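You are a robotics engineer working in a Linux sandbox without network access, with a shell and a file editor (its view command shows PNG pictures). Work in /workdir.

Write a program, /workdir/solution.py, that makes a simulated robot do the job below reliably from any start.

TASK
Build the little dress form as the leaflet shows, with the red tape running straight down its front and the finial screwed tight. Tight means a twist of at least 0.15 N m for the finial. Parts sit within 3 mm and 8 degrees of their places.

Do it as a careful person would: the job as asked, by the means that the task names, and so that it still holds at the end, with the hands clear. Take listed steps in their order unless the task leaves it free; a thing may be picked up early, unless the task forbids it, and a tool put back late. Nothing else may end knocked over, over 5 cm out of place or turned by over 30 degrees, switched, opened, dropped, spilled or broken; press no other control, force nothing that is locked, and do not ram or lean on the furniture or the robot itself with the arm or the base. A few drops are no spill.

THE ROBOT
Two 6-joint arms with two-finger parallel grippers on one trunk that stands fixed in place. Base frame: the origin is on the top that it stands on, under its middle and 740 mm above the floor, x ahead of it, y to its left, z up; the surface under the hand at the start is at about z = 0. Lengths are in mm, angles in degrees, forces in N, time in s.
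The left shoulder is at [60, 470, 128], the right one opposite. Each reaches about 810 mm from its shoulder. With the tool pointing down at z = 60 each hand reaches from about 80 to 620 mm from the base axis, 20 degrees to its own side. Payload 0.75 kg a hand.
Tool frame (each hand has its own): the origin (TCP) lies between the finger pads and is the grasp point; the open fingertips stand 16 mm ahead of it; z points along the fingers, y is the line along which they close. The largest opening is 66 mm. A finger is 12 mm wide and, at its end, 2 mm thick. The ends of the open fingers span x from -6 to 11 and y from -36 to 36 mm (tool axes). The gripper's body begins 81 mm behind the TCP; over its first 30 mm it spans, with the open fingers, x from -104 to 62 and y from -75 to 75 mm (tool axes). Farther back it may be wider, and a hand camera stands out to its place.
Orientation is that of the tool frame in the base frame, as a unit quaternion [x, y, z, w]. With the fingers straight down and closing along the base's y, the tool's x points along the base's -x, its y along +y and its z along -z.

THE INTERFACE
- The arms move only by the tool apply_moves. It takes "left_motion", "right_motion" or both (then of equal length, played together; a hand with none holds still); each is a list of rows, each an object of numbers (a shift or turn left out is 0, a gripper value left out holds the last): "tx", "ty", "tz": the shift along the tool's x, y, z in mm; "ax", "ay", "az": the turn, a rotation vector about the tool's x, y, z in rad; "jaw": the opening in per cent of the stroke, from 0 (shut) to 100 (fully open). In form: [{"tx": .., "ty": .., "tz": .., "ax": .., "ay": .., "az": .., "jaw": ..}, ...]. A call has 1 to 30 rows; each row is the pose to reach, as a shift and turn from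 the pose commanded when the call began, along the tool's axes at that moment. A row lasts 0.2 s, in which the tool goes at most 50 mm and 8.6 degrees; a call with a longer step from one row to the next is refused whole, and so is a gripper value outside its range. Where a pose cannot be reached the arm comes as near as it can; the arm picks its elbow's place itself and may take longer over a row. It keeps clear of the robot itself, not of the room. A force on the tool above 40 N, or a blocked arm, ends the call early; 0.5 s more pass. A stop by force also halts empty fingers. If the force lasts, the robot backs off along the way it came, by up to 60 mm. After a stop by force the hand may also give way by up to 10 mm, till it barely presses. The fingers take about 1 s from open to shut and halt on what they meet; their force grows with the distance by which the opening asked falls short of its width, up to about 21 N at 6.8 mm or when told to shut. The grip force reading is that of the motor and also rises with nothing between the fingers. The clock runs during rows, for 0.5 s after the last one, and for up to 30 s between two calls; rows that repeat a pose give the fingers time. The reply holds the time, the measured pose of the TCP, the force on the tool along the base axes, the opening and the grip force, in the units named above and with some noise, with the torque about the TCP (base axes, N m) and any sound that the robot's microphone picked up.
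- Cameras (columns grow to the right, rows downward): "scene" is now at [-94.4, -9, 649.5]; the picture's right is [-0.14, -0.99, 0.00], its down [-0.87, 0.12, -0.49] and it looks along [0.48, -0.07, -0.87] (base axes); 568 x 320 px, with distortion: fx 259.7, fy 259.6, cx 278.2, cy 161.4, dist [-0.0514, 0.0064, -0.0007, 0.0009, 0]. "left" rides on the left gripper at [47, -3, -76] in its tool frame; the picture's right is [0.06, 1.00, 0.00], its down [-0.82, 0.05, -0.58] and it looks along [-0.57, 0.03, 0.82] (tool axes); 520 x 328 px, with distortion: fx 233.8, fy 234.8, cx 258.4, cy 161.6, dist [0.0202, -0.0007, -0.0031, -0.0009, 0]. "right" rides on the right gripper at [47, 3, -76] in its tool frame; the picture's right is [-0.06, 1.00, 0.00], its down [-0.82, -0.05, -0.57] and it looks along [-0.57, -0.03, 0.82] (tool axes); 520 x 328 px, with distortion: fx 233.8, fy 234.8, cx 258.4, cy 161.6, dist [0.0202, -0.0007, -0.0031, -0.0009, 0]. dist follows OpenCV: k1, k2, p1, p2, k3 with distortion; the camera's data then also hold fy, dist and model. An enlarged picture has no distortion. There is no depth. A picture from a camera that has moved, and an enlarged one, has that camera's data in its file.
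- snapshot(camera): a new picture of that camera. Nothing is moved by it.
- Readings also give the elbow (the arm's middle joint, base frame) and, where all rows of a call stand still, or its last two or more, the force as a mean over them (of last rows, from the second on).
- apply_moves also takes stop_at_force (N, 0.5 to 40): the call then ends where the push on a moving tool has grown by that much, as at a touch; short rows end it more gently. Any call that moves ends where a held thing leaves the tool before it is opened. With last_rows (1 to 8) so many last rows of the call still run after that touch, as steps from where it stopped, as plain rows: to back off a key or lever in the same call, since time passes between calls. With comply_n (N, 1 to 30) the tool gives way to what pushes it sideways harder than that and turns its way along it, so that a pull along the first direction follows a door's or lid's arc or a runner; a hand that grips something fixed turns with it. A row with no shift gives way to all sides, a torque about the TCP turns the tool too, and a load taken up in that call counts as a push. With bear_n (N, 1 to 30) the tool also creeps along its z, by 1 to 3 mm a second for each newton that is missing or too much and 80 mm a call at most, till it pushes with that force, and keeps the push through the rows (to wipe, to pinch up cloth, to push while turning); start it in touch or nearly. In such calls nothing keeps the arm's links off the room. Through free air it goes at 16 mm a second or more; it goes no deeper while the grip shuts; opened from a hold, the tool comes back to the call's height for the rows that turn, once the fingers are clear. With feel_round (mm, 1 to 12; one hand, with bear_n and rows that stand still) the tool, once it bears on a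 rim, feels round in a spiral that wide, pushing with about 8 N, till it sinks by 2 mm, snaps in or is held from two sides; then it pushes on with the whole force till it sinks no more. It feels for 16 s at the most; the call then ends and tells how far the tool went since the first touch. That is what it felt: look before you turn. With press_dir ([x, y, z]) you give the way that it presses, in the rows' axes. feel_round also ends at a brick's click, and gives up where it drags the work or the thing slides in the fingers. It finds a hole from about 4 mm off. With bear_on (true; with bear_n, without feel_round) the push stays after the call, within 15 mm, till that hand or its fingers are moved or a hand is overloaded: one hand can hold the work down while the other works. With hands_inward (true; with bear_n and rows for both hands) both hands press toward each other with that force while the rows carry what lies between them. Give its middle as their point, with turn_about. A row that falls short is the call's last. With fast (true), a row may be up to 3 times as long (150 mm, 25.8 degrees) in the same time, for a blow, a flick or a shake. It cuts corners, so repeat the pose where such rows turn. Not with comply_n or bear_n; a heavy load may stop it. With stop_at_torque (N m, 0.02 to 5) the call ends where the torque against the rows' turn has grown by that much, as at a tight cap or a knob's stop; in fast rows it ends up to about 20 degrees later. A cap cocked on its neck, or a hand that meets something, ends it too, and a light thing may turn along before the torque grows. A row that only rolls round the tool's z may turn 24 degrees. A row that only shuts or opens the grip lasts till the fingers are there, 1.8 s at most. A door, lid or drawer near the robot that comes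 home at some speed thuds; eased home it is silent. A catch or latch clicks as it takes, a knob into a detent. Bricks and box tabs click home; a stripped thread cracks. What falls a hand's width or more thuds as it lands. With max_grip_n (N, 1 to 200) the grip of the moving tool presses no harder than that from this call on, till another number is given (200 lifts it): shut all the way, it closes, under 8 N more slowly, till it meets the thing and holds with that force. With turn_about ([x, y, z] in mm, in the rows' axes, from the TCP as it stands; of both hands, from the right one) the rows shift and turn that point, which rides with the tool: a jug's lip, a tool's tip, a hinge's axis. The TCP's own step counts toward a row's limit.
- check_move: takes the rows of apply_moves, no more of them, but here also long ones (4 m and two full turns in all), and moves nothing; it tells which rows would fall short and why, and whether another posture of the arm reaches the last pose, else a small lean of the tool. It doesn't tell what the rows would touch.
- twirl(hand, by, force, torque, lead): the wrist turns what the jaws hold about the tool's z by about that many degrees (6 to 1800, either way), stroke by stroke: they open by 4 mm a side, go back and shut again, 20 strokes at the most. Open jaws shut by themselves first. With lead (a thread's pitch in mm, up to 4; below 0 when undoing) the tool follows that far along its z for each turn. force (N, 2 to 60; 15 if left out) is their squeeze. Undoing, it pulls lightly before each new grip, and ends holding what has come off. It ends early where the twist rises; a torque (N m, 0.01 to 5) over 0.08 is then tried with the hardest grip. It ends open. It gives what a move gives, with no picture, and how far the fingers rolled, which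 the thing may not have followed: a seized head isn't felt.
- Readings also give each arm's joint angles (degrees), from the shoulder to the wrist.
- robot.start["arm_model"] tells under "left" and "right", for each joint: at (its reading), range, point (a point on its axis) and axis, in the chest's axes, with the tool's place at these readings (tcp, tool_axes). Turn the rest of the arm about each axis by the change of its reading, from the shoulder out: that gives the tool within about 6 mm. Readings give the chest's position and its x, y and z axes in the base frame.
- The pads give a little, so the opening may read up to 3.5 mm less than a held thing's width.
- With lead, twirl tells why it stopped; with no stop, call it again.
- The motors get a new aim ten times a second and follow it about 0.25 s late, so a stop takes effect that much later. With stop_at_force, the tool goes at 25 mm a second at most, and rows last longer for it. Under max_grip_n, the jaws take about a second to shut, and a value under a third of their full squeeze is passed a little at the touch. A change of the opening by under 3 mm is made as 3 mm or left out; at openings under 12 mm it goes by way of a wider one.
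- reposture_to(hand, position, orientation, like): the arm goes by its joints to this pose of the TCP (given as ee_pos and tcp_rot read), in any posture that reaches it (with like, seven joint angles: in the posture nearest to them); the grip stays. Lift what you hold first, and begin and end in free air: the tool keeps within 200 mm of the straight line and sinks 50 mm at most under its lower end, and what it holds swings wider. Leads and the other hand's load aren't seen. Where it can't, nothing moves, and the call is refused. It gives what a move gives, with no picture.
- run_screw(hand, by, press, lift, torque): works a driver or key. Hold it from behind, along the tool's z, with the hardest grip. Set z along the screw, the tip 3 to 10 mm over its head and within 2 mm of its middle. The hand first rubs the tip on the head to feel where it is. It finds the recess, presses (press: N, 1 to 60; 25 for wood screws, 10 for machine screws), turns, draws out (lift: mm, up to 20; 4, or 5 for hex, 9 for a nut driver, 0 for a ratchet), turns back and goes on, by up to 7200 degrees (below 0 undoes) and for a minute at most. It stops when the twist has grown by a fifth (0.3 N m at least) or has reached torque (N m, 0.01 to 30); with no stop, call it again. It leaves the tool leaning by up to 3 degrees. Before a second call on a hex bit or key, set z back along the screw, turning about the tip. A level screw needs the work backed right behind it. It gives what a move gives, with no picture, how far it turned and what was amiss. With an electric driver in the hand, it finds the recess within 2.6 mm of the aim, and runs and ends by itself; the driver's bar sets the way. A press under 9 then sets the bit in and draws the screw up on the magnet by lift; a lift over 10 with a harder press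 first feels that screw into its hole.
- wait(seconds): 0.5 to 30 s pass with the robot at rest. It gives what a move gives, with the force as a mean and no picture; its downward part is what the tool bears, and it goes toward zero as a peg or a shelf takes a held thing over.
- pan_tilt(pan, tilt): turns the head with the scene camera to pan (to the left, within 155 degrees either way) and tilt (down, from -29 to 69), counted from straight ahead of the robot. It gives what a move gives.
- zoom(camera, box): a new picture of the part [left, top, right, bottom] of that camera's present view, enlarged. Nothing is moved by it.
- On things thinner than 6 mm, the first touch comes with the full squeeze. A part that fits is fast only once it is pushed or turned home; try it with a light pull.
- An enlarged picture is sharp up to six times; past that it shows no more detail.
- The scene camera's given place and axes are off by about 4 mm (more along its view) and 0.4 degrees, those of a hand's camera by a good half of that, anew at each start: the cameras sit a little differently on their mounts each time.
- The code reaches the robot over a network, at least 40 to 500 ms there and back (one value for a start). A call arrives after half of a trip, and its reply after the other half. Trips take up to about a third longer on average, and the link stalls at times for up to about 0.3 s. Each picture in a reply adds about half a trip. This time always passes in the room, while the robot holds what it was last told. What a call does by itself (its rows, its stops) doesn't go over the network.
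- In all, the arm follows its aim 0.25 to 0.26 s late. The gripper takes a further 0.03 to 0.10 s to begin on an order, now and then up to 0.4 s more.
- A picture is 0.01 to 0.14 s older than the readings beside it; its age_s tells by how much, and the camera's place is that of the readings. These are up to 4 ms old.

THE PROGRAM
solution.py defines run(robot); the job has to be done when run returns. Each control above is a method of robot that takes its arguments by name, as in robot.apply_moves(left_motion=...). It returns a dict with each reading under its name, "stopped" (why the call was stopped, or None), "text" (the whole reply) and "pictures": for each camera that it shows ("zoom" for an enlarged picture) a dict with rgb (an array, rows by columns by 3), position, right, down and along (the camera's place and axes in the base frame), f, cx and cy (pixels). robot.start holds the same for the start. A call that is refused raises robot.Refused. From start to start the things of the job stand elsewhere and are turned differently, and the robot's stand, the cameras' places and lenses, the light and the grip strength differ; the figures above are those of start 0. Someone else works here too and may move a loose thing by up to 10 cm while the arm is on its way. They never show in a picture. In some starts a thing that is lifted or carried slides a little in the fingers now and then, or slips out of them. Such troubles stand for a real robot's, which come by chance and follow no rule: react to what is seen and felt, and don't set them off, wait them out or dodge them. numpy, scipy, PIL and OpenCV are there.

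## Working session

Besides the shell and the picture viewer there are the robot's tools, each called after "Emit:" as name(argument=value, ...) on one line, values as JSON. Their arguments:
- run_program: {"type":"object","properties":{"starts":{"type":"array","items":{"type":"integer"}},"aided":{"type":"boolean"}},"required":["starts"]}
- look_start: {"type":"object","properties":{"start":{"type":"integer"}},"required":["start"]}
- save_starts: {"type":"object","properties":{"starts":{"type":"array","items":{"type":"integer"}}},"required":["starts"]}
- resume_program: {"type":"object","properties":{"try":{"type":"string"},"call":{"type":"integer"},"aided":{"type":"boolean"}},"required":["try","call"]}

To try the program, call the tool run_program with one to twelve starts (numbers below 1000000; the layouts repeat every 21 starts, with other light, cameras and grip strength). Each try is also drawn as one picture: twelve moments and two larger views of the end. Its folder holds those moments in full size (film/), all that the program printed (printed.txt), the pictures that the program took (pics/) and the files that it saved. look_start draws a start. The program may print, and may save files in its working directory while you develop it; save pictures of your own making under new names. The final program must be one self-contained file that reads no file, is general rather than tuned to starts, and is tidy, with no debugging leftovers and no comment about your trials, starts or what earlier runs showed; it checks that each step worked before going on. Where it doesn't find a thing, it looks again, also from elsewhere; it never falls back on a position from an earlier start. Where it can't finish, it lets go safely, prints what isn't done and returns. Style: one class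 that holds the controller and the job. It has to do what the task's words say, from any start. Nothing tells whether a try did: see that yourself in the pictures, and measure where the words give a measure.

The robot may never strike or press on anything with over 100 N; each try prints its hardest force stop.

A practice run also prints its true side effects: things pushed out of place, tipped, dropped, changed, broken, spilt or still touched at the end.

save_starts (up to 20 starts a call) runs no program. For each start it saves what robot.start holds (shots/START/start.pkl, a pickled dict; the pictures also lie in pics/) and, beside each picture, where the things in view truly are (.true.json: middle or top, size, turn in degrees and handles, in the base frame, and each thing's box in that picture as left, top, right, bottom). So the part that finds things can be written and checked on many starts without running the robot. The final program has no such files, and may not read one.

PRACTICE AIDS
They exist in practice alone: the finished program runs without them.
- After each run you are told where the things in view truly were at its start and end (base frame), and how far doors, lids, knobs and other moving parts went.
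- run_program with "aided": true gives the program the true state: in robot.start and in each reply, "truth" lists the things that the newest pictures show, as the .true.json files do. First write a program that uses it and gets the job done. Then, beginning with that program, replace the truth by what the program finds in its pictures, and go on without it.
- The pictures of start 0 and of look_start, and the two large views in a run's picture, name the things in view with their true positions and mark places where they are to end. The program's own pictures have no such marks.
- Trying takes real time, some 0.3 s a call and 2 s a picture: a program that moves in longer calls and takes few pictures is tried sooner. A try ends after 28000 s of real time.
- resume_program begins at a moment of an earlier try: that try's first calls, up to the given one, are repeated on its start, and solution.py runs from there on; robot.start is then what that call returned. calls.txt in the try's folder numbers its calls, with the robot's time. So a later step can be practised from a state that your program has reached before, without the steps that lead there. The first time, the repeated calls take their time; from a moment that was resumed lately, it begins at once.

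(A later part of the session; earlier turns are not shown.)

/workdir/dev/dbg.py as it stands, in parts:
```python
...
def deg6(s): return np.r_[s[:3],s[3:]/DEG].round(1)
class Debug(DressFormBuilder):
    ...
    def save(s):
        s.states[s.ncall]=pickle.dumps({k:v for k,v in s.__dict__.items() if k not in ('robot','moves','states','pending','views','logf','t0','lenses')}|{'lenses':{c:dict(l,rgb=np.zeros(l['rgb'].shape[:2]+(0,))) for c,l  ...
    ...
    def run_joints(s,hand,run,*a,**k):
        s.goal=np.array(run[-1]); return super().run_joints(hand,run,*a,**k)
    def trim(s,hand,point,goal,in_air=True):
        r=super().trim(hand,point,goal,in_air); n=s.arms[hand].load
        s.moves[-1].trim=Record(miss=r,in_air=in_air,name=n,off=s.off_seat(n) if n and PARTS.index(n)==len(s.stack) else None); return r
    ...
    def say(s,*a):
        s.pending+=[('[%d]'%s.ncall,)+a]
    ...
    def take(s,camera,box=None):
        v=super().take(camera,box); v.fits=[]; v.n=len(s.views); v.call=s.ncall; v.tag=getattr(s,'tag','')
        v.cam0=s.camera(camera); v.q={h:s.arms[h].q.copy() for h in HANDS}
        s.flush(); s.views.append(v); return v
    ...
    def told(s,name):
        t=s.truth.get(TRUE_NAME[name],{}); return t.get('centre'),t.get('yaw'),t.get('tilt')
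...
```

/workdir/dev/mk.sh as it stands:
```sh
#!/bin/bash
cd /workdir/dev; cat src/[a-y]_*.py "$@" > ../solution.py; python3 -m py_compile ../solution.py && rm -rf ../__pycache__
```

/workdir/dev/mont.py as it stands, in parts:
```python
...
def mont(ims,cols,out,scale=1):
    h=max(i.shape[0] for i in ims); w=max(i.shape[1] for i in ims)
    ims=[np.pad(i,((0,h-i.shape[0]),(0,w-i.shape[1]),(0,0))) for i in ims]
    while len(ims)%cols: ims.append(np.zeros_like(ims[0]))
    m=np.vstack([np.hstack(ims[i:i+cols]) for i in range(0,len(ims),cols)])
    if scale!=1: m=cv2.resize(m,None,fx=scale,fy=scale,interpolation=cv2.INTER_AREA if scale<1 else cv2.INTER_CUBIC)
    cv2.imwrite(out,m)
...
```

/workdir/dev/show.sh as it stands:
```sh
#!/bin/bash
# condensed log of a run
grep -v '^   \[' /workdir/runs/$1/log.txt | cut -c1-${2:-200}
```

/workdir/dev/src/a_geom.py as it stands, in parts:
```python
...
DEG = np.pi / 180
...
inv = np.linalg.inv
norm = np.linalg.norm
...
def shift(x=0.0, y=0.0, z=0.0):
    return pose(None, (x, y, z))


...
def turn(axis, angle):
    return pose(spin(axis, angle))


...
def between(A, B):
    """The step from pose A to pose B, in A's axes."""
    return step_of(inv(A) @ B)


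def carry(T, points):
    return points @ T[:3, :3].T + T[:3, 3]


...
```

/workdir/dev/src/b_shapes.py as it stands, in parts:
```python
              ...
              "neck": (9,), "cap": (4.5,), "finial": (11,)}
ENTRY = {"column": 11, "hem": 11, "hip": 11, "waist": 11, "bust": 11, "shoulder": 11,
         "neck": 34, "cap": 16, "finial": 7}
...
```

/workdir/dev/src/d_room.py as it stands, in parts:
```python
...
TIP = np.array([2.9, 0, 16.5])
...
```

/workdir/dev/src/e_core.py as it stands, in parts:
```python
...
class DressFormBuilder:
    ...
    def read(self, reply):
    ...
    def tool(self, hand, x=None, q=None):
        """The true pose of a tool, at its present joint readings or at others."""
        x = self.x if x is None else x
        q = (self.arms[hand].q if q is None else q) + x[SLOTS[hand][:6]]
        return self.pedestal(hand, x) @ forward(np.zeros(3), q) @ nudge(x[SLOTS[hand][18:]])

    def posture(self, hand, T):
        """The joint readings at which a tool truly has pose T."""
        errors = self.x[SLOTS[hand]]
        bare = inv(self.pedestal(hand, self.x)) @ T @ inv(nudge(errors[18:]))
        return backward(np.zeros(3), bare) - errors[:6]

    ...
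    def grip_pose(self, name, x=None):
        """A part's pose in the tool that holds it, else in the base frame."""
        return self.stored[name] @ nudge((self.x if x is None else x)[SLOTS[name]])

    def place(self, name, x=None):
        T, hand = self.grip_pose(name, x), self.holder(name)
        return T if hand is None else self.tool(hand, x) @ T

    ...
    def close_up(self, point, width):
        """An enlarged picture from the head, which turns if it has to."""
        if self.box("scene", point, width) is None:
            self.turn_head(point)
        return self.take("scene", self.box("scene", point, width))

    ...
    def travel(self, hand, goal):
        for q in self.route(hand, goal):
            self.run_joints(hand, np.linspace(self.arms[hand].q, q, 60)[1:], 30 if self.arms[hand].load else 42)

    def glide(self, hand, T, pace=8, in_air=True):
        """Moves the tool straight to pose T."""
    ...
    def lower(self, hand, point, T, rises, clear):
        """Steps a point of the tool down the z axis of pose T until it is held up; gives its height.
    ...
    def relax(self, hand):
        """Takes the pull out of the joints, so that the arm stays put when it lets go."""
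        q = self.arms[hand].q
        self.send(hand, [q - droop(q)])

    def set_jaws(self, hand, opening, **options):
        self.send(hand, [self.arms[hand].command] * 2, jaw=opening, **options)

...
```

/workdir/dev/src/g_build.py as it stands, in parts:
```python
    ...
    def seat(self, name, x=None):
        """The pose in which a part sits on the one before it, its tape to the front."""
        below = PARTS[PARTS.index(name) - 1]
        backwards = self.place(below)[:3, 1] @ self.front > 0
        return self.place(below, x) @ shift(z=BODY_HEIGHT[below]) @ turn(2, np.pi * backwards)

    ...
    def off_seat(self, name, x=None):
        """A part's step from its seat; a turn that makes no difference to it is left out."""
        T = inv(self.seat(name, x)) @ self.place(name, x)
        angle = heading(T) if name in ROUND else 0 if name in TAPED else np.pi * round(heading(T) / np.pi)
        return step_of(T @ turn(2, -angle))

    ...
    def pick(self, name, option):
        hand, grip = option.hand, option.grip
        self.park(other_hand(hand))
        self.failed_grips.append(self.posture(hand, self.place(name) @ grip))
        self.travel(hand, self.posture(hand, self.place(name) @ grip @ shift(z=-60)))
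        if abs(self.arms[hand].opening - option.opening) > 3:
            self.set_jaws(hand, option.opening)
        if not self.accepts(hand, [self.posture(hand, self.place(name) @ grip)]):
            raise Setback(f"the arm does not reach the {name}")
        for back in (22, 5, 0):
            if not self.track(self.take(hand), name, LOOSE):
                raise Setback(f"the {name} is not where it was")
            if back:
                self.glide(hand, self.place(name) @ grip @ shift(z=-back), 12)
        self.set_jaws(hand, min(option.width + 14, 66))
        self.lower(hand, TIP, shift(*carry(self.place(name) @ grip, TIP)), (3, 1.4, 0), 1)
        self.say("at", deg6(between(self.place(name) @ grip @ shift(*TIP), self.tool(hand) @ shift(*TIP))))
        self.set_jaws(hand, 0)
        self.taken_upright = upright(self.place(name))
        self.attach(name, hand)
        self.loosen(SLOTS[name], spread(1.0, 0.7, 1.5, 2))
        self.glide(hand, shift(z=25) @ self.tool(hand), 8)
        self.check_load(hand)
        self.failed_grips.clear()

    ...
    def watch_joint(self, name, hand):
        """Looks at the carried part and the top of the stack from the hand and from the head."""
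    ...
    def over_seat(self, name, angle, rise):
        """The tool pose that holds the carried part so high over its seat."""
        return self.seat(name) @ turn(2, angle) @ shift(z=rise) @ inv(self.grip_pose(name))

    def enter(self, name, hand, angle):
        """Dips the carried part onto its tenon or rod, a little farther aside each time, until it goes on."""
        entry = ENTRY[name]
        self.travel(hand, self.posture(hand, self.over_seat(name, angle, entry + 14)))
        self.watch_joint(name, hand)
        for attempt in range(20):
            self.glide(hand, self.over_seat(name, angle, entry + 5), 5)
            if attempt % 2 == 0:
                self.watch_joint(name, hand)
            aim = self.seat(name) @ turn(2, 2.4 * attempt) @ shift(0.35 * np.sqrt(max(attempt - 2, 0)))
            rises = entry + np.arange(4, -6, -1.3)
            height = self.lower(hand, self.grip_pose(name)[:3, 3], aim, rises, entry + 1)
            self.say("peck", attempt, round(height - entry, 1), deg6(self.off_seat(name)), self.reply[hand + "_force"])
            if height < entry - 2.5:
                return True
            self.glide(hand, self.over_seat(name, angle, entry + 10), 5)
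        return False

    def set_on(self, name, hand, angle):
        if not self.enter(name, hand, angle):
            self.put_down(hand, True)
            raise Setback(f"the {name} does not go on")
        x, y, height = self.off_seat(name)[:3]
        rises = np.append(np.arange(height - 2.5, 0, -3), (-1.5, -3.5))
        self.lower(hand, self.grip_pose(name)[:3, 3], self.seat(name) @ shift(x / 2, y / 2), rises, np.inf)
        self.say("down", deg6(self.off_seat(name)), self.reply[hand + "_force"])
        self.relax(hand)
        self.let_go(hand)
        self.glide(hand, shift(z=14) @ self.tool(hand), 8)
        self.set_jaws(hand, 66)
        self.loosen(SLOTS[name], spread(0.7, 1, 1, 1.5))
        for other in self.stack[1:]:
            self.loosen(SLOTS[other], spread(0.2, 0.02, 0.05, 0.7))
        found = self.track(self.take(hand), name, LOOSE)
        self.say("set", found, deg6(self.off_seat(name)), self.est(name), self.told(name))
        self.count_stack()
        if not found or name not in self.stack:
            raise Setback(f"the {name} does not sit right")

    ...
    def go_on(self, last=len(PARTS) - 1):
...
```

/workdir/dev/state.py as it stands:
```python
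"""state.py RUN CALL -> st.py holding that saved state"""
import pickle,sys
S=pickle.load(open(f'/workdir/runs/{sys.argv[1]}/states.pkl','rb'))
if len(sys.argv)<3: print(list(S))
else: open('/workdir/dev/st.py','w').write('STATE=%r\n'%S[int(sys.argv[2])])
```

```bash
cd /workdir/dev; for r in 035_start3 035_start0; do ./show.sh $r 150 | grep -v 'identify\|found\|tape'; done
```

```text
[23] front [-1.  -0.1 -0. ]
[56] grip column left 0.6 66 0
[68] at [-0.4  0.4 -0.1  0.5 -0.5  0.2]
[71] held [ 0.6 -0.1  0.2  0.  -0.4  0.2] 10.9
[85] peck 0 -3.6 [-0.4  0.2  7.4 -0.1 -0.4 -0.5] [2.7, -14.6, 1.8]
[89] down [-0.6  0.1 -0.3 -0.  -1.  -0.5] [1.9, -11.8, 5.6]
[95] set True [ 0.   0.  -0.8  0.1 -0.3 -0.2] [176.9 -50.1  52.9  89.8   0.4] ([180.0, -50.0, 54.0], -90.0, 0)
[95] grip hem right 0.2 66 0
[108] at [-0.2 -0.  -1.4  0.2  0.3 -0. ]
[111] held [-0.1  0.5 -0.6  0.1 -0.3 -0.2] 10.9
[126] peck 0 -2.2 [-0.4  0.   8.8 -0.3 -0.3 -0.2] [-1.5, -5.7, 3.2]
[136] peck 1 -1.8 [-0.5 -0.3  9.2  0.  -0.3 -0.3] [-3.4, -7.0, 2.8]
[148] peck 2 -4.0 [-0.6 -0.1  7.  -0.6 -1.1 -0.1] [-2.1, -8.3, -1.2]
[152] down [-1.3  0.4  0.5 -0.4 -0.2 -0.1] [0.4, 1.9, 14.7]
[158] set True [-0.4  0.1  0.1 -0.1 -0.4  0.1] [176.9 -49.5  87.8  90.    0.5] ([180.0, -49.0, 88.0], 90.0, 0)
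[158] grip hip right 0.2 66 0
[170] at [ 0.7 -0.3  0.1  0.4 -0.2 -0.5]
[173] held [-0.7 -0.6 -0.3 -0.9 -0.3 -0.7] 11.2
[176] TRACK hip right True [-1.3 -1.2 -3.9 -1.5  6.2  2.5] v55
[188] peck 0 -7.3 [-0.3  0.   3.7  0.7 -2.3 -0.9] [0.7, 2.8, 2.1]
[191] down [-0.9  1.3  1.4  1.1 -1.5 -0.9] [2.7, 6.1, 14.9]
[197] set True [ 0.5  1.1  1.   0.5  0.3 -2.3] [179.7 -50.2 120.7 -92.3   0.5] ([183.0, -50.0, 120.0], -92.0, 0)
[197] grip waist right 0.2 66 0
[209] at [-0.2 -0.2 -0.7  0.4  0.2 -0.3]
[212] held [ 0.3 -0.6  0.4 -0.7 -0.2 -0.3] 10.9
[227] peck 0 -2.1 [-0.5  0.1  8.9  0.3 -0.3 -0.5] [2.5, 6.4, 4.6]
[237] peck 1 -1.9 [-0.5  0.3  9.1  0.1  0.5  0.1] [2.7, 9.5, 5.3]
[249] peck 2 -1.9 [-0.6  0.1  9.1  0.1  0.3  0.4] [2.9, 9.5, 5.9]
[259] peck 3 -1.6 [-0.7  0.1  9.4 -0.   0.7  0. ] [2.3, 9.9, 7.3]
[271] peck 4 -4.5 [-0.4 -0.3  6.5  0.1 -0.6 -0.1] [-3.1, -7.5, -3.2]
[275] down [-1.3 -0.2  0.8  0.  -0.2 -0.1] [2.1, 6.2, 14.2]
[281] set True [-0.3  0.1  0.2  0.6  0.1 -0.8] [178.9 -49.5 164.  -93.2   0.3] ([182.0, -49.0, 164.0], -93.0, 0)
[281] grip bust left 2.5 66 20
[288] TRACK bust left False [-0.  0.  0.  0.  0.  0.] v74
[288] SETBACK the bust is not where it was
[296] TRACK bust scene False [0. 0. 0. 0. 0. 0.] v80
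[305] grip bust left 4.6 66 20
[317] at [ 0.5  0.6 -1.   0.5 -0.1 -0. ]
[320] held [-0.1 -1.2 -1.2 -0.9  0.2  1.8] 10.9
[337] peck 0 -2.8 [-0.2  0.1  8.2  0.1 -0.4 -0.1] [2.0, -10.4, 3.7]
[341] down [-0.1  0.1  0.1  0.1 -0.4 -0. ] [3.2, -11.3, 5.3]
[347] set True [ 0.   1.1 -0.2  1.   0.3 -1.2] [177.3 -49.9 202.6 -94.5   0.7] ([179.0, -49.0, 203.0], -94.0, 0)
[347] grip shoulder right 0.5 66 0
[360] at [ 0.  -0.4 -0.1  0.7 -0.1  0.1]
[363] held [ 0.  -0.1  0.3 -1.5 -0.1 -0.2] 4.4
[378] peck 0 -4.6 [ 0.5 -0.5  6.4  0.1  0.4  0.2] [3.6, 11.6, 5.6]
[382] down [ 0.8 -0.7 -0.7  0.2  0.7  0.2] [2.3, 11.0, 8.2]
[388] set True [ 0.6  0.  -1.  -0.1  0.5  0.5] [178.5 -50.8 248.5 -94.    0.5] ([180.0, -49.0, 249.0], -94.0, 0)
[388] grip neck right 3.9 66 20
[400] at [-0.4  0.2  0.  -0.   0.6 -0.1]
[403] held [-0.1  0.2 -0.2  0.8  0.1 -0.1] 25.0
[407] TRACK neck right True [-1.1  2.1  0.7  8.7  2.9  0. ] v111
[419] peck 0 -5.6 [-1.4 -0.  28.4 -0.1 -1.   0. ] [0.3, 2.9, 3.3]
[430] down [-2.   0.2  0.1 -0.9 -1.7  0. ] [4.0, 8.6, 6.9]
[436] set True [-0.9 -0.9 -0.6  0.1 -1.2  0. ] [ 178.5  -49.8  256.7 -137.8    0.6] ([180.0, -49.0, 256.0], 45.0, 0)
[436] grip cap right 2.4 66 10
[448] at [-1.3 -0.3 -2.5 -0.4  0.4  0.1]
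[451] held [-0.   0.3 -5.3 -0.1  0.2  0.1] 30.7
[466] peck 0 -5.3 [-0.1 -0.8 10.7 -0.1  0.3 -0. ] [2.6, 10.8, 5.6]
[471] down [-0.  -0.1 -0.7 -0.3  0.7 -0. ] [2.1, 9.5, 6.9]
[477] set True [-0.3 -0.1 -0.5  0.3 -0.8 -0. ] [178.6 -49.8 270.  -33.7   0.4] ([180.0, -48.0, 269.0], 78.0, 0)
[477] time 502.9983687400818
[22] front [-1.    0.04 -0.  ]
[57] grip column left 0.2 66 0
[69] at [-0.4 -0.3 -0.1  0.4 -0.2  0.2]
[72] held [ 0.7 -0.5  0.1 -0.4 -0.3  0.1] 10.8
[87] peck 0 -5.9 [ 0.   0.1  5.1 -0.3  0.3 -0.2] [-2.2, 7.0, 0.1]
[90] down [ 1.3  0.2 -0.1 -0.5  0.4 -0.2] [-3.9, 13.4, 3.2]
[96] set True [ 0.2 -0.  -0.8 -0.  -0.2  0.4] [182.1  -0.9  52.9  89.7   0.3] ([180.0, 0.0, 54.0], 90.0, 0)
[96] grip hem right 0.4 66 0
[109] at [-0.  -0.3 -0.8 -0.2 -0.3  0.4]
[112] held [ 0.1  0.5 -0.3 -0.4  0.1  0.3] 10.8
[127] peck 0 -4.0 [-0.7  0.2  7.   0.2  0.7  0.1] [2.3, 6.2, 1.5]
[130] down [-2.4  0.8  2.2  0.4  1.3  0. ] [0.8, 3.3, 1.9]
[136] set True [-0.4 -0.3  1.   0.3  0.5 -0.6] [181.9  -0.4  88.7  89.1   0.5] ([180.0, 0.0, 88.0], 90.0, 0)
[136] grip hip left 0.3 66 0
[148] at [ 0.1  0.1 -0.2 -0.2  0.   0.8]
[151] held [ 1.  -0.  -0.1 -0.4  0.   1.4] 11.2
[166] peck 0 -6.3 [-0.5  0.1  4.7  0.1 -0.2 -0.3] [2.1, -12.1, 1.3]
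[169] down [-1.  -0.3  0.2  0.2 -0.8 -0.1] [2.9, -9.8, 6.6]
[175] set True [-0.7  0.4  0.4  0.  -0.3 -0.4] [183.9   0.2 120.2 -90.8   0.4] ([182.0, 1.0, 120.0], -90.0, 0)
[175] grip waist right 0.6 66 0
[189] at [ 0.1 -0.3  0.4 -0.2 -0.2  0.3]
[192] held [ 0.2 -0.1  0.4  0.5 -0.1  0.2] 10.8
[198] TRACK waist right True [ 7.5 -0.6 -5.3 -1.3 -9.9 -1.7] v63
[207] peck 0 -1.9 [-1.2  1.1  9.1 -1.  -8.4 -1.8] [4.1, 9.8, 9.9]
[216] peck 1 -0.1 [-0.4 -0.6 10.9  0.4  0.8  0.2] [3.1, 9.1, 6.9]
[219] TRACK waist right True [-7.1  0.7  1.1  1.4  8.9  1.4] v65
[228] peck 2 -4.4 [ 0.4 -0.1  6.6  1.4  9.8  1.1] [2.9, 6.7, 0.7]
[230] down [-0.4  0.2  5.8  1.6 10.6  1.1] [2.3, 7.5, 7.7]
[236] set True [-0.6  0.7  2.1  2.1  7.2  3.1] [182.   -2.9 166.  -88.1   7.4] ([180.0, 1.0, 164.0], -89.0, 0)
[236] SETBACK the waist does not sit right
[243] TRACK waist scene True [-1.6 -0.8 -0.4 -1.1 -3.3  2. ] v72
[245] TRACK shoulder scene False [ 0. -0.  0.  0.  0.  0.] v74
[252] grip bust left 1.4 66 10
[263] at [-0.9  0.1 -0.8  0.7  0.3  0.2]
[266] held [-0.3 -0.7 -1.5 -1.1 -0.9 -0.6] 10.8
[269] TRACK bust left True [-1.  -1.2 -4.4 -2.2  0.9  0.1] v85
[281] peck 0 -4.7 [-0.1  0.1  6.3  0.4 -0.  -0.5] [3.4, -11.6, 3.3]
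[285] down [ 0.6  0.1  0.6  0.5 -0.6 -0.7] [1.6, -10.4, 7.9]
[291] set True [-0.2  1.   0.3  0.1 -0.8  0.3] [180.   -0.1 203.5 -88.6   0.2] ([178.0, 1.0, 203.0], -89.0, 0)
[295] grip shoulder right 2.5 66 10
[306] at [-0.7  0.3  0.4 -0.2  0.9 -0.5]
[309] held [-0.2 -0.2  0.5  1.3  1.1 -0.1] 4.3
[324] peck 0 -3.3 [-0.7 -0.2  7.7  0.3  0.  -0.1] [2.8, 13.2, 7.4]
[328] down [ 0.4 -0.3  0.   0.3  0.1  0.1] [4.6, 14.0, 8.5]
[334] set True [ 0.2 -0.1 -0.8  0.9 -0.3 -0.4] [181.2  -0.5 248.8 -89.    0.6] ([180.0, 0.0, 249.0], -89.0, 0)
[334] grip neck right 3.3 66 20
[347] at [-1.1 -0.2  0.1  0.  -0.3  0. ]
[350] held [-0.5 -0.8 -0.   1.1 -0.2  0.1] 24.8
[354] TRACK neck right True [ 0.2  0.5 -3.5 -1.2 -0.8  0. ] v104
[366] peck 0 -4.8 [-0.2 -0.2 29.1 -0.  -0.3  0. ] [4.1, 11.0, 5.7]
[377] down [-0.3  0.2 -1.7  0.2  0.1  0. ] [3.3, 9.7, 6.6]
[383] set True [-0.3 -0.6 -2.2  0.2 -0.1 -0. ] [182.3  -0.3 255.3   0.9   0.1] ([181.0, 0.0, 256.0], -27.0, 0)
[383] grip cap left 3.2 66 20
[397] at [ 0.9 -0.3 -0.1  0.2  0.1  0.4]
[400] held [-0.3 -0.   0.3 -1.  -2.   0.3] 30.4
[415] peck 0 -5.2 [-0.2  0.3 10.8 -0.2  0.1 -0. ] [4.0, -10.9, 5.2]
[420] down [ 0.   0.5  0.4  0.6  0.2 -0. ] [3.0, -9.0, 7.7]
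[426] set True [-0.1  0.4  0.  -0.7 -0.  -0. ] [182.6  -1.5 270.5 121.5   0.9] ([181.0, -1.0, 269.0], -178.0, 0)
[426] time 429.12141823768616
```

```bash
cd /workdir/dev; python3 - <<'E'
p='src/g_build.py'; s=open(p).read()
old=s[s.index("    def enter("):s.index("    def set_on(")]
new='''    def line_up(self, name, hand, angle, rise):
        """Holds the carried part square over its seat, however it has shifted in the fingers."""
        for _ in range(3):
            self.glide(hand, self.over_seat(name, angle, rise), 5)
            self.watch_joint(name, hand)
            if norm(between(self.tool(hand), self.over_seat(name, angle, rise))[3:]) < 1.4 * DEG:
                return

    def enter(self, name, hand, angle):
        """Dips the carried part onto its tenon or rod, a little farther aside each time, until it goes on."""
        entry = ENTRY[name]
        self.travel(hand, self.posture(hand, self.over_seat(name, angle, entry + 14)))
        self.watch_joint(name, hand)
        for attempt in range(16):
            self.line_up(name, hand, angle, entry + 5)
            aim = self.seat(name) @ turn(2, 2.4 * attempt) @ shift(0.35 * np.sqrt(max(attempt - 1, 0)))
            rises = entry + np.arange(4, -7, -1.3)
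            height = self.lower(hand, self.grip_pose(name)[:3, 3], aim, rises, entry + 1)
            self.say("peck", attempt, round(height - entry, 1), deg6(self.off_seat(name)), self.reply[hand + "_force"])
            if height < entry - 2.5:
                return True
            self.glide(hand, self.over_seat(name, angle, entry + 10), 5)
        return False

'''
s=s.replace(old,new)
s=s.replace("""        self.lower(hand, TIP, shift(*carry(self.place(name) @ grip, TIP)), (3, 1.4, 0), 1)
""","""        spot = shift(*carry(self.place(name) @ grip, TIP))
        for rises in ((3, 1.4, 0), (-0.3,), (-0.6,)):
            if self.lower(hand, TIP, spot, rises, 1) < 0.8:
                break
""")
open(p,'w').write(s)
p='src/b_shapes.py'; s=open(p).read()
s=s.replace('''ENTRY = {"column": 11, "hem": 11, "hip": 11, "waist": 11, "bust": 11, "shoulder": 11,''','''ENTRY = {"column": 9.5, "hem": 9.5, "hip": 9.5, "waist": 9.5, "bust": 9.5, "shoulder": 9.5,''')
open(p,'w').write(s)
E
cat > e12.py <<'E'
class Stop(Exception): pass
def work(s):
    plan=s.seat_plan
    def seat_plan(name,hand,grip):
        return plan(name,hand,grip) if -grip[2,2]>0.997 else (np.inf,0)
    s.seat_plan=seat_plan
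    def set_on(name,hand,angle):
        s.travel(hand, s.posture(hand, s.over_seat(name, angle, 22)))
        s.watch_joint(name, hand); s.line_up(name,hand,angle,14); s.save()
        s.close_up(s.seat(name)[:3,3]+[0,0,10],60)
        for rise in np.arange(12.7,-3,-1.3):
            lag=s.trim(hand,s.grip_pose(name)[:3,3],(s.seat(name)@shift(z=rise))[:3,3],rise>10)[2]
            s.say(round(rise,1),deg6(s.off_seat(name)),s.reply[hand+'_force'],s.reply[hand+'_moment'])
            if lag>3.5: break
        s.close_up(s.seat(name)[:3,3]+[0,0,10],60); s.say(s.told(name)); s.save()
        raise Stop
    s.set_on=set_on
    try: s.go_on(10)
    except Stop: pass
E
python3 state.py 035_start3; python3 state.py 035_start3 477; ./mk.sh dbg.py st.py e12.py
```

```text
[56, 95, 158, 197, 281, 305, 347, 388, 436, 477]
```

Emit:
resume_program(try="035_start3", call=477, aided=true)

```text
start 3: the program crashed; ended at 671 s after 0 calls; force stops 0; side effects: none; picture: runs/036_start3/film.png
truly, at the start (base frame, mm): turned column middle [247.0, 211.0, 32.0], turned -164.0 degrees; hem plate middle [3.0, -173.0, 14.0], turned 78.0 degrees; hip section middle [345.0, -90.0, 30.0], turned 148.0 degrees; waist section middle [138.0, -238.0, 26.0], turned 137.0 degrees; bust section middle [124.0, 134.0, 25.0], turned -21.0 degrees; shoulder section middle [351.0, -385.0, 33.0], turned 94.0 degrees; neck piece middle [73.0, -327.0, 9.0], turned -179.0 degrees; neck cap middle [341.0, 68.0, 5.0], turned 111.0 degrees; finial middle [61.0, 289.0, 15.0], turned -166.0 degrees; leaflet middle [498.0, 201.0, 133.0], turned -85.0 degrees; iron foot middle [180.0, -50.0, 17.0], turned -90.0 degrees
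truly, at the end (base frame, mm): turned column middle [180.0, -50.0, 54.0], turned -91.0 degrees; hem plate middle [180.0, -49.0, 88.0], turned 89.0 degrees; hip section middle [182.0, -50.0, 120.0], turned -92.0 degrees; waist section middle [181.0, -49.0, 164.0], turned -93.0 degrees; bust section middle [178.0, -49.0, 202.0], turned -94.0 degrees; shoulder section middle [180.0, -49.0, 249.0], turned -94.0 degrees; neck piece middle [180.0, -49.0, 256.0], turned 45.0 degrees; neck cap middle [180.0, -48.0, 269.0], turned 78.0 degrees; finial middle [61.0, 289.0, 15.0], turned -166.0 degrees; iron foot middle [180.0, -50.0, 17.0], turned -90.0 degrees; leaflet middle [498.0, 201.0, 133.0], turned -85.0 degrees
^^^^^^^^^^^^^^^^^^^^^^^^^^^^^^^^^^^^^^^^^^^^^^^^^^^^^^^^^^^^^^^^^^^^^^^^^^^^^^^^^^^^^^^^^^^^^^^^^^^^^^^^^^^^^^^^^^^^^^^^^^^^^^^^^^^^^^
AttributeError: Can't get local object 'work.<locals>.seat_plan'

Traceback (most recent call last):
  File "solution.py", line 1788, in run
    finally: signal.alarm(0); s.dump()
                              ~~~~~~^^
  File "solution.py", line 1763, in dump
    s.say('time',time.time()-s.t0); s.flush(); pickle.dump(s.views,open('views.pkl','wb')); s.save(); pickle.dump(s.states,open('states.pkl','wb')); pickle.dump(s.moves,open('moves.pkl','wb'))
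                                                                                            ~~~~~~^^
  File "solution.py", line 1725, in save
    s.states[s.ncall]=pickle.dumps({k:v for k,v in s.__dict__.items() if k not in ('robot','moves','states','pending','views','logf','t0','lenses')}|{'lenses':{c:dict(l,rgb=np.zeros(l['rgb'].shape[:2]+(0,))) for c,l in s.lenses.items()}})
                      ~~~~~~~~~~~~^^^^^^^^^^^^^^^^^^^^^^^^^^^^^^^^^^^^^^^^^^^^^^^^^^^^^^^^^^^^^^^^^^^^^^^^^^^^^^^^^^^^^^^^^^^^^^^^^^^^^^^^^^^^^^^^^^^^^^^^^^^^^^^^^^^^^^^^^^^^^^^^^^^^^^^^^^^^^^^^^^^^^^^^^^^^^^^^^^^^^^^^^^^^^^^^^^^^^^^^^^^^
AttributeError: Can't get local object 'work.<locals>.seat_plan'
```

```bash
cd /workdir/dev; sed -i "s/for k,v in s.__dict__.items() if k not in (/for k,v in s.__dict__.items() if not callable(v) and k not in (/" dbg.py; ./mk.sh dbg.py st.py e12.py; python3 smoke.py 3; tail -8 ../runs/sim_start3/log.txt | cut -c1-200
```

```text
EG,d; s.c[h]=c
                                                                                      ^^^^^^^^^^^^^^^^^^^^^^^^^^^^^^^^^^^^^^
AssertionError: [-50.78   4.69   7.48  -0.    -0.    -0.  ]

  File "/workdir/solution.py", line 1714, in f
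    r=a(**kw)
  File "/workdir/dev/smoke.py", line 20, in apply_moves
    c=c0@nudge(np.array([w.get(x,0) for x in ROW_KEYS])); d=between(s.c[h],c); assert norm(d[:3])<50 and norm(d[3:])<8.6*DEG,d; s.c[h]=c
                                                                                      ^^^^^^^^^^^^^^^^^^^^^^^^^^^^^^^^^^^^^^
AssertionError: [-50.78   4.69   7.48  -0.    -0.    -0.  ]

[484] time 0.832878589630127
```

Emit:
resume_program(try="035_start3", call=477, aided=true)

```text
start 3: the program ran to its end; ended at 773 s after 64 calls; force stops 0; side effects: df finial is still touched; picture: runs/037_start3/film.png
truly, at the start (base frame, mm): turned column middle [247.0, 211.0, 32.0], turned -164.0 degrees; hem plate middle [3.0, -173.0, 14.0], turned 78.0 degrees; hip section middle [345.0, -90.0, 30.0], turned 148.0 degrees; waist section middle [138.0, -238.0, 26.0], turned 137.0 degrees; bust section middle [124.0, 134.0, 25.0], turned -21.0 degrees; shoulder section middle [351.0, -385.0, 33.0], turned 94.0 degrees; neck piece middle [73.0, -327.0, 9.0], turned -179.0 degrees; neck cap middle [341.0, 68.0, 5.0], turned 111.0 degrees; finial middle [61.0, 289.0, 15.0], turned -166.0 degrees; leaflet middle [498.0, 201.0, 133.0], turned -85.0 degrees; iron foot middle [180.0, -50.0, 17.0], turned -90.0 degrees
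truly, at the end (base frame, mm): turned column middle [180.0, -50.0, 54.0], turned -91.0 degrees; hem plate middle [180.0, -50.0, 87.0], turned 89.0 degrees; hip section middle [182.0, -50.0, 119.0], turned -92.0 degrees; waist section middle [181.0, -49.0, 163.0], turned -93.0 degrees; bust section middle [178.0, -49.0, 202.0], turned -94.0 degrees; shoulder section middle [180.0, -50.0, 249.0], turned -94.0 degrees; neck piece middle [180.0, -49.0, 256.0], turned 44.0 degrees; neck cap middle [181.0, -49.0, 269.0], turned 77.0 degrees; finial middle [180.0, -50.0, 294.0], turned -32.0 degrees; iron foot middle [180.0, -50.0, 17.0], turned -90.0 degrees; leaflet middle [498.0, 201.0, 133.0], turned -85.0 degrees
```

```bash
cd /workdir/dev; r=$(ls ../runs | grep -v sim | tail -1); echo $r; cut -c1-170 ../runs/$r/log.txt
```

```text
037_start3
[477] grip finial left 0.4 66 0
   [482] v 0 left finial finial:0.85/42/1
   [484] v 1 left finial finial:0.83/56/2
   [486] v 2 left finial finial:0.73/58/1
[490] at [ 0.2 -0.2  0.3 -0.1  0.7  0.3]
   [493] v 3 left finial finial:0.75/41/1
[493] held [ 0.1  0.   0.1 -1.  -1.1  0.3] 25.2
   [496] v 4 left finial finial:0.92/47/1
   [503] v 5 left finial finial:0.84/51/2
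[503] grip finial right 2.2 66 0
   [510] v 6 right finial finial:0.77/45/2
   [512] v 7 right finial finial:0.81/58/4
   [514] v 8 right finial finial:0.83/67/1
[518] at [-0.1 -0.2 -0.1 -0.6  0.1 -0.2]
   [521] v 9 right finial finial:0.92/47/0
[521] held [-0.2 -0.   1.   0.1  0.3  0. ] 25.2
   [525] v 10 right finial finial:0.89/43/3 cap:0.97/39/1 shoulder:0.86/30/3 bust:0.81/22/3 foot:0.82/33/8
   [526] v 11 scene finial cap:0.88/72/1 neck:0.57/20/7
   [528] v 12 right finial finial:0.78/35/0 cap:0.94/38/0 shoulder:0.74/23/1 bust:0.88/21/3 foot:0.76/33/7
   [529] v 13 scene finial cap:0.93/61/0 neck:0.62/20/2
   [530] v 14 scene finial 
[531] 12.7 [-0.4 -0.1 11.3  0.3 -0.  -0. ] [2.7, 10.8, 5.7] [-0.2, 0.09, 0.03]
[532] 11.4 [-0.1  0.1 11.3  0.3 -0.  -0. ] [1.6, 2.7, -1.3] [0.09, 0.01, 0.01]
[533] 10.1 [-0.2  0.5 10.   0.3 -0.  -0. ] [3.2, 12.4, 6.8] [-0.16, 0.07, 0.0]
[534] 8.8 [ 0.1  0.2  9.1  0.3 -0.1 -0. ] [3.7, 14.3, 8.4] [-0.17, 0.12, -0.01]
[535] 7.5 [ 0.3  0.2  7.2  0.2 -0.  -0. ] [3.7, 12.8, 8.8] [-0.24, 0.1, -0.02]
[536] 6.2 [ 0.3  0.2  7.2  0.2 -0.  -0. ] [1.5, 4.6, 1.8] [-0.01, 0.08, 0.01]
[537] 4.9 [ 0.2  0.   5.   0.3  0.1 -0. ] [4.3, 13.3, 7.1] [-0.11, 0.11, 0.02]
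[538] 3.6 [ 0.3 -0.6  5.1  0.4  0.  -0. ] [3.9, 12.4, 7.9] [-0.16, 0.11, 0.03]
[539] 2.3 [ 0.4 -0.9  5.1  0.7  0.  -0. ] [3.4, 11.3, 10.6] [-0.22, 0.12, 0.0]
[540] 1.0 [ 0.5 -0.9  4.9  1.1  0.2 -0. ] [2.6, 10.5, 11.0] [-0.29, 0.11, 0.0]
   [541] v 15 scene finial 
[541] ([180.0, -50.0, 294.0], -32.0, 0)
[541] time 88.57209420204163
```

```bash
cd /workdir/dev; cat mont.py; python3 - <<'E'
import cv2
from mont import mont
mont([cv2.resize(cv2.imread(f'../runs/037_start3/v{n:03d}.jpg'),(780,460)) for n in (12,13,14,15)],2,'/workdir/pics/t.png')
E
ls ../runs/037_start3; cat ../runs/037_start3/printed.txt | tail; tail -3 ../runs/037_start3/calls.txt | cut -c1-300
```

```text
import cv2,numpy as np,sys,glob
def mont(ims,cols,out,scale=1):
    h=max(i.shape[0] for i in ims); w=max(i.shape[1] for i in ims)
    ims=[np.pad(i,((0,h-i.shape[0]),(0,w-i.shape[1]),(0,0))) for i in ims]
    while len(ims)%cols: ims.append(np.zeros_like(ims[0]))
    m=np.vstack([np.hstack(ims[i:i+cols]) for i in range(0,len(ims),cols)])
    if scale!=1: m=cv2.resize(m,None,fx=scale,fy=scale,interpolation=cv2.INTER_AREA if scale<1 else cv2.INTER_CUBIC)
    cv2.imwrite(out,m)
if __name__=='__main__':
    mont([cv2.imread(f) for f in sys.argv[3:]],int(sys.argv[1]),'/workdir/pics/t.png',float(sys.argv[2]))
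calls.txt
film
film.png
log.txt
moves.pkl
pics
printed.txt
solution.py
states.pkl
v000.jpg
v001.jpg
v002.jpg
v003.jpg
v004.jpg
v005.jpg
v006.jpg
v007.jpg
v008.jpg
v009.jpg
v010.jpg
v011.jpg
v012.jpg
v013.jpg
v014.jpg
v015.jpg
views.pkl
539 772.1 s apply_moves
540 773.1 s apply_moves
541 773.2 s zoom
```

View /workdir/pics/t.png

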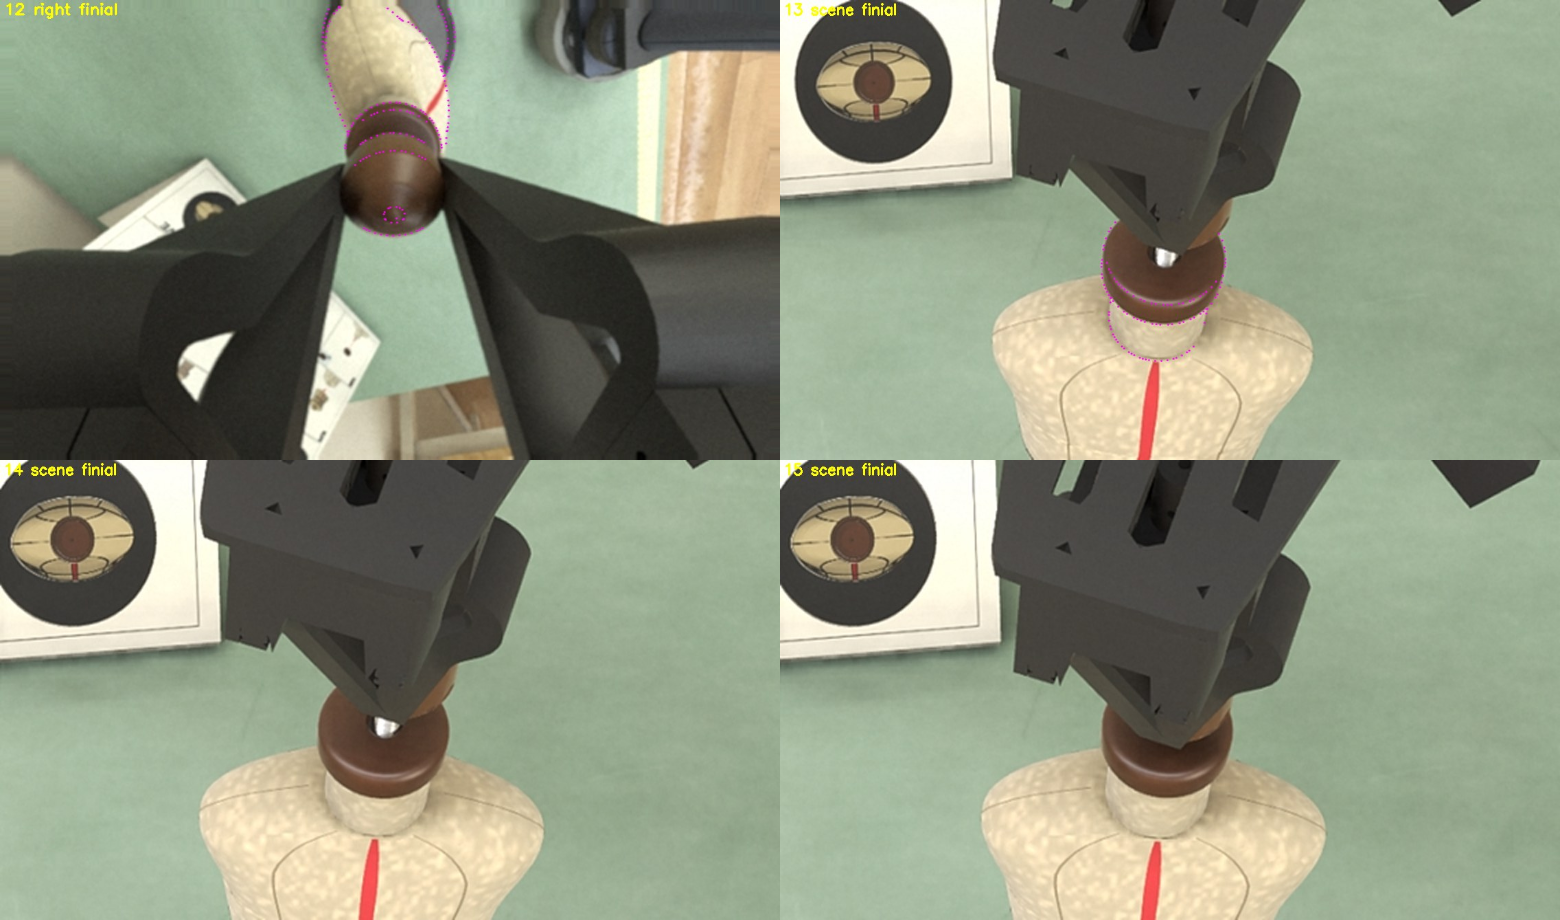

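```bash
cd /workdir/dev; cat > e13.py <<'E'
def tell(s):
    s.take('scene'); s.say(' '.join('%s%s%s'%(n[:3],s.told(n)[0],s.told(n)[1]) for n in ('foot','hip','shoulder','finial')), {k:v for k,v in s.truth.get('finial',{}).items() if k not in('centre','box','name')})
def work(s):
    h='right'; a=s.arms[h]; name='finial'; axis=shift(*s.seat(name)[:3,3])
    def helix(by,drop,**o):
        T=s.tool(h); T=shift(*(axis[:3,3]-carry(T,P))*[1,1,0])@T
        run=[s.posture(h,axis@turn(2,-u*by*DEG)@shift(z=-drop*u)@inv(axis)@T) for u in np.linspace(0,1,41)[1:]]
        s.run_joints(h,np.array(run),35,False)
    P=s.grip_pose(name)[:3,3]
    for stroke in range(8):
        while a.q[5]<125*DEG:
            helix(40,0.8); s.say(round(a.q[5]/DEG),(carry(s.tool(h),P)-axis[:3,3]).round(1),s.reply[h+'_force'],s.reply[h+'_moment'],a.opening)
            if abs(s.reply[h+'_moment'][2])>0.13: tell(s); return
        tell(s); s.relax(h); s.set_jaws(h,a.opening+5); s.set_jaws(h,a.opening+8); tell(s); s.close_up(axis[:3,3],80); s.save()
        helix(-(a.q[5]/DEG+155),0); s.set_jaws(h,0); tell(s)
E
python3 state.py 037_start3; python3 state.py 037_start3 541; ./mk.sh dbg.py st.py e13.py; cat > last.sh <<'E'
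#!/bin/bash
r=$(ls /workdir/runs | grep -v sim | tail -1); echo $r; grep -v '^   \[' /workdir/runs/$r/log.txt | cut -c1-${1:-200}
E
chmod +x last.sh
```

```text
[477, 503, 529, 541]
```

Emit:
resume_program(try="037_start3", call=541, aided=true)

```text
start 3: the program ran to its end; ended at 1097 s after 139 calls; force stops 0; side effects: none; picture: runs/038_start3/film.png
truly, at the start (base frame, mm): turned column middle [247.0, 211.0, 32.0], turned -164.0 degrees; hem plate middle [3.0, -173.0, 14.0], turned 78.0 degrees; hip section middle [345.0, -90.0, 30.0], turned 148.0 degrees; waist section middle [138.0, -238.0, 26.0], turned 137.0 degrees; bust section middle [124.0, 134.0, 25.0], turned -21.0 degrees; shoulder section middle [351.0, -385.0, 33.0], turned 94.0 degrees; neck piece middle [73.0, -327.0, 9.0], turned -179.0 degrees; neck cap middle [341.0, 68.0, 5.0], turned 111.0 degrees; finial middle [61.0, 289.0, 15.0], turned -166.0 degrees; leaflet middle [498.0, 201.0, 133.0], turned -85.0 degrees; iron foot middle [180.0, -50.0, 17.0], turned -90.0 degrees
truly, at the end (base frame, mm): turned column middle [233.0, -41.0, 31.0], turned -25.0 degrees; hem plate middle [264.0, -11.0, 29.0], turned 115.0 degrees; hip section middle [295.0, 3.0, 27.0], turned -65.0 degrees; waist section middle [338.0, 22.0, 23.0], turned -66.0 degrees; bust section middle [387.0, 59.0, 25.0], turned -25.0 degrees; shoulder section middle [393.0, 121.0, 20.0], turned -12.0 degrees; neck piece middle [395.0, 128.0, 17.0], turned -169.0 degrees; neck cap middle [398.0, 141.0, 16.0], turned 175.0 degrees; finial middle [402.0, 159.0, 13.0], turned 153.0 degrees; iron foot middle [180.0, -50.0, 17.0], turned -90.0 degrees; leaflet middle [507.0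, 204.0, 133.0], turned -83.0 degrees
```

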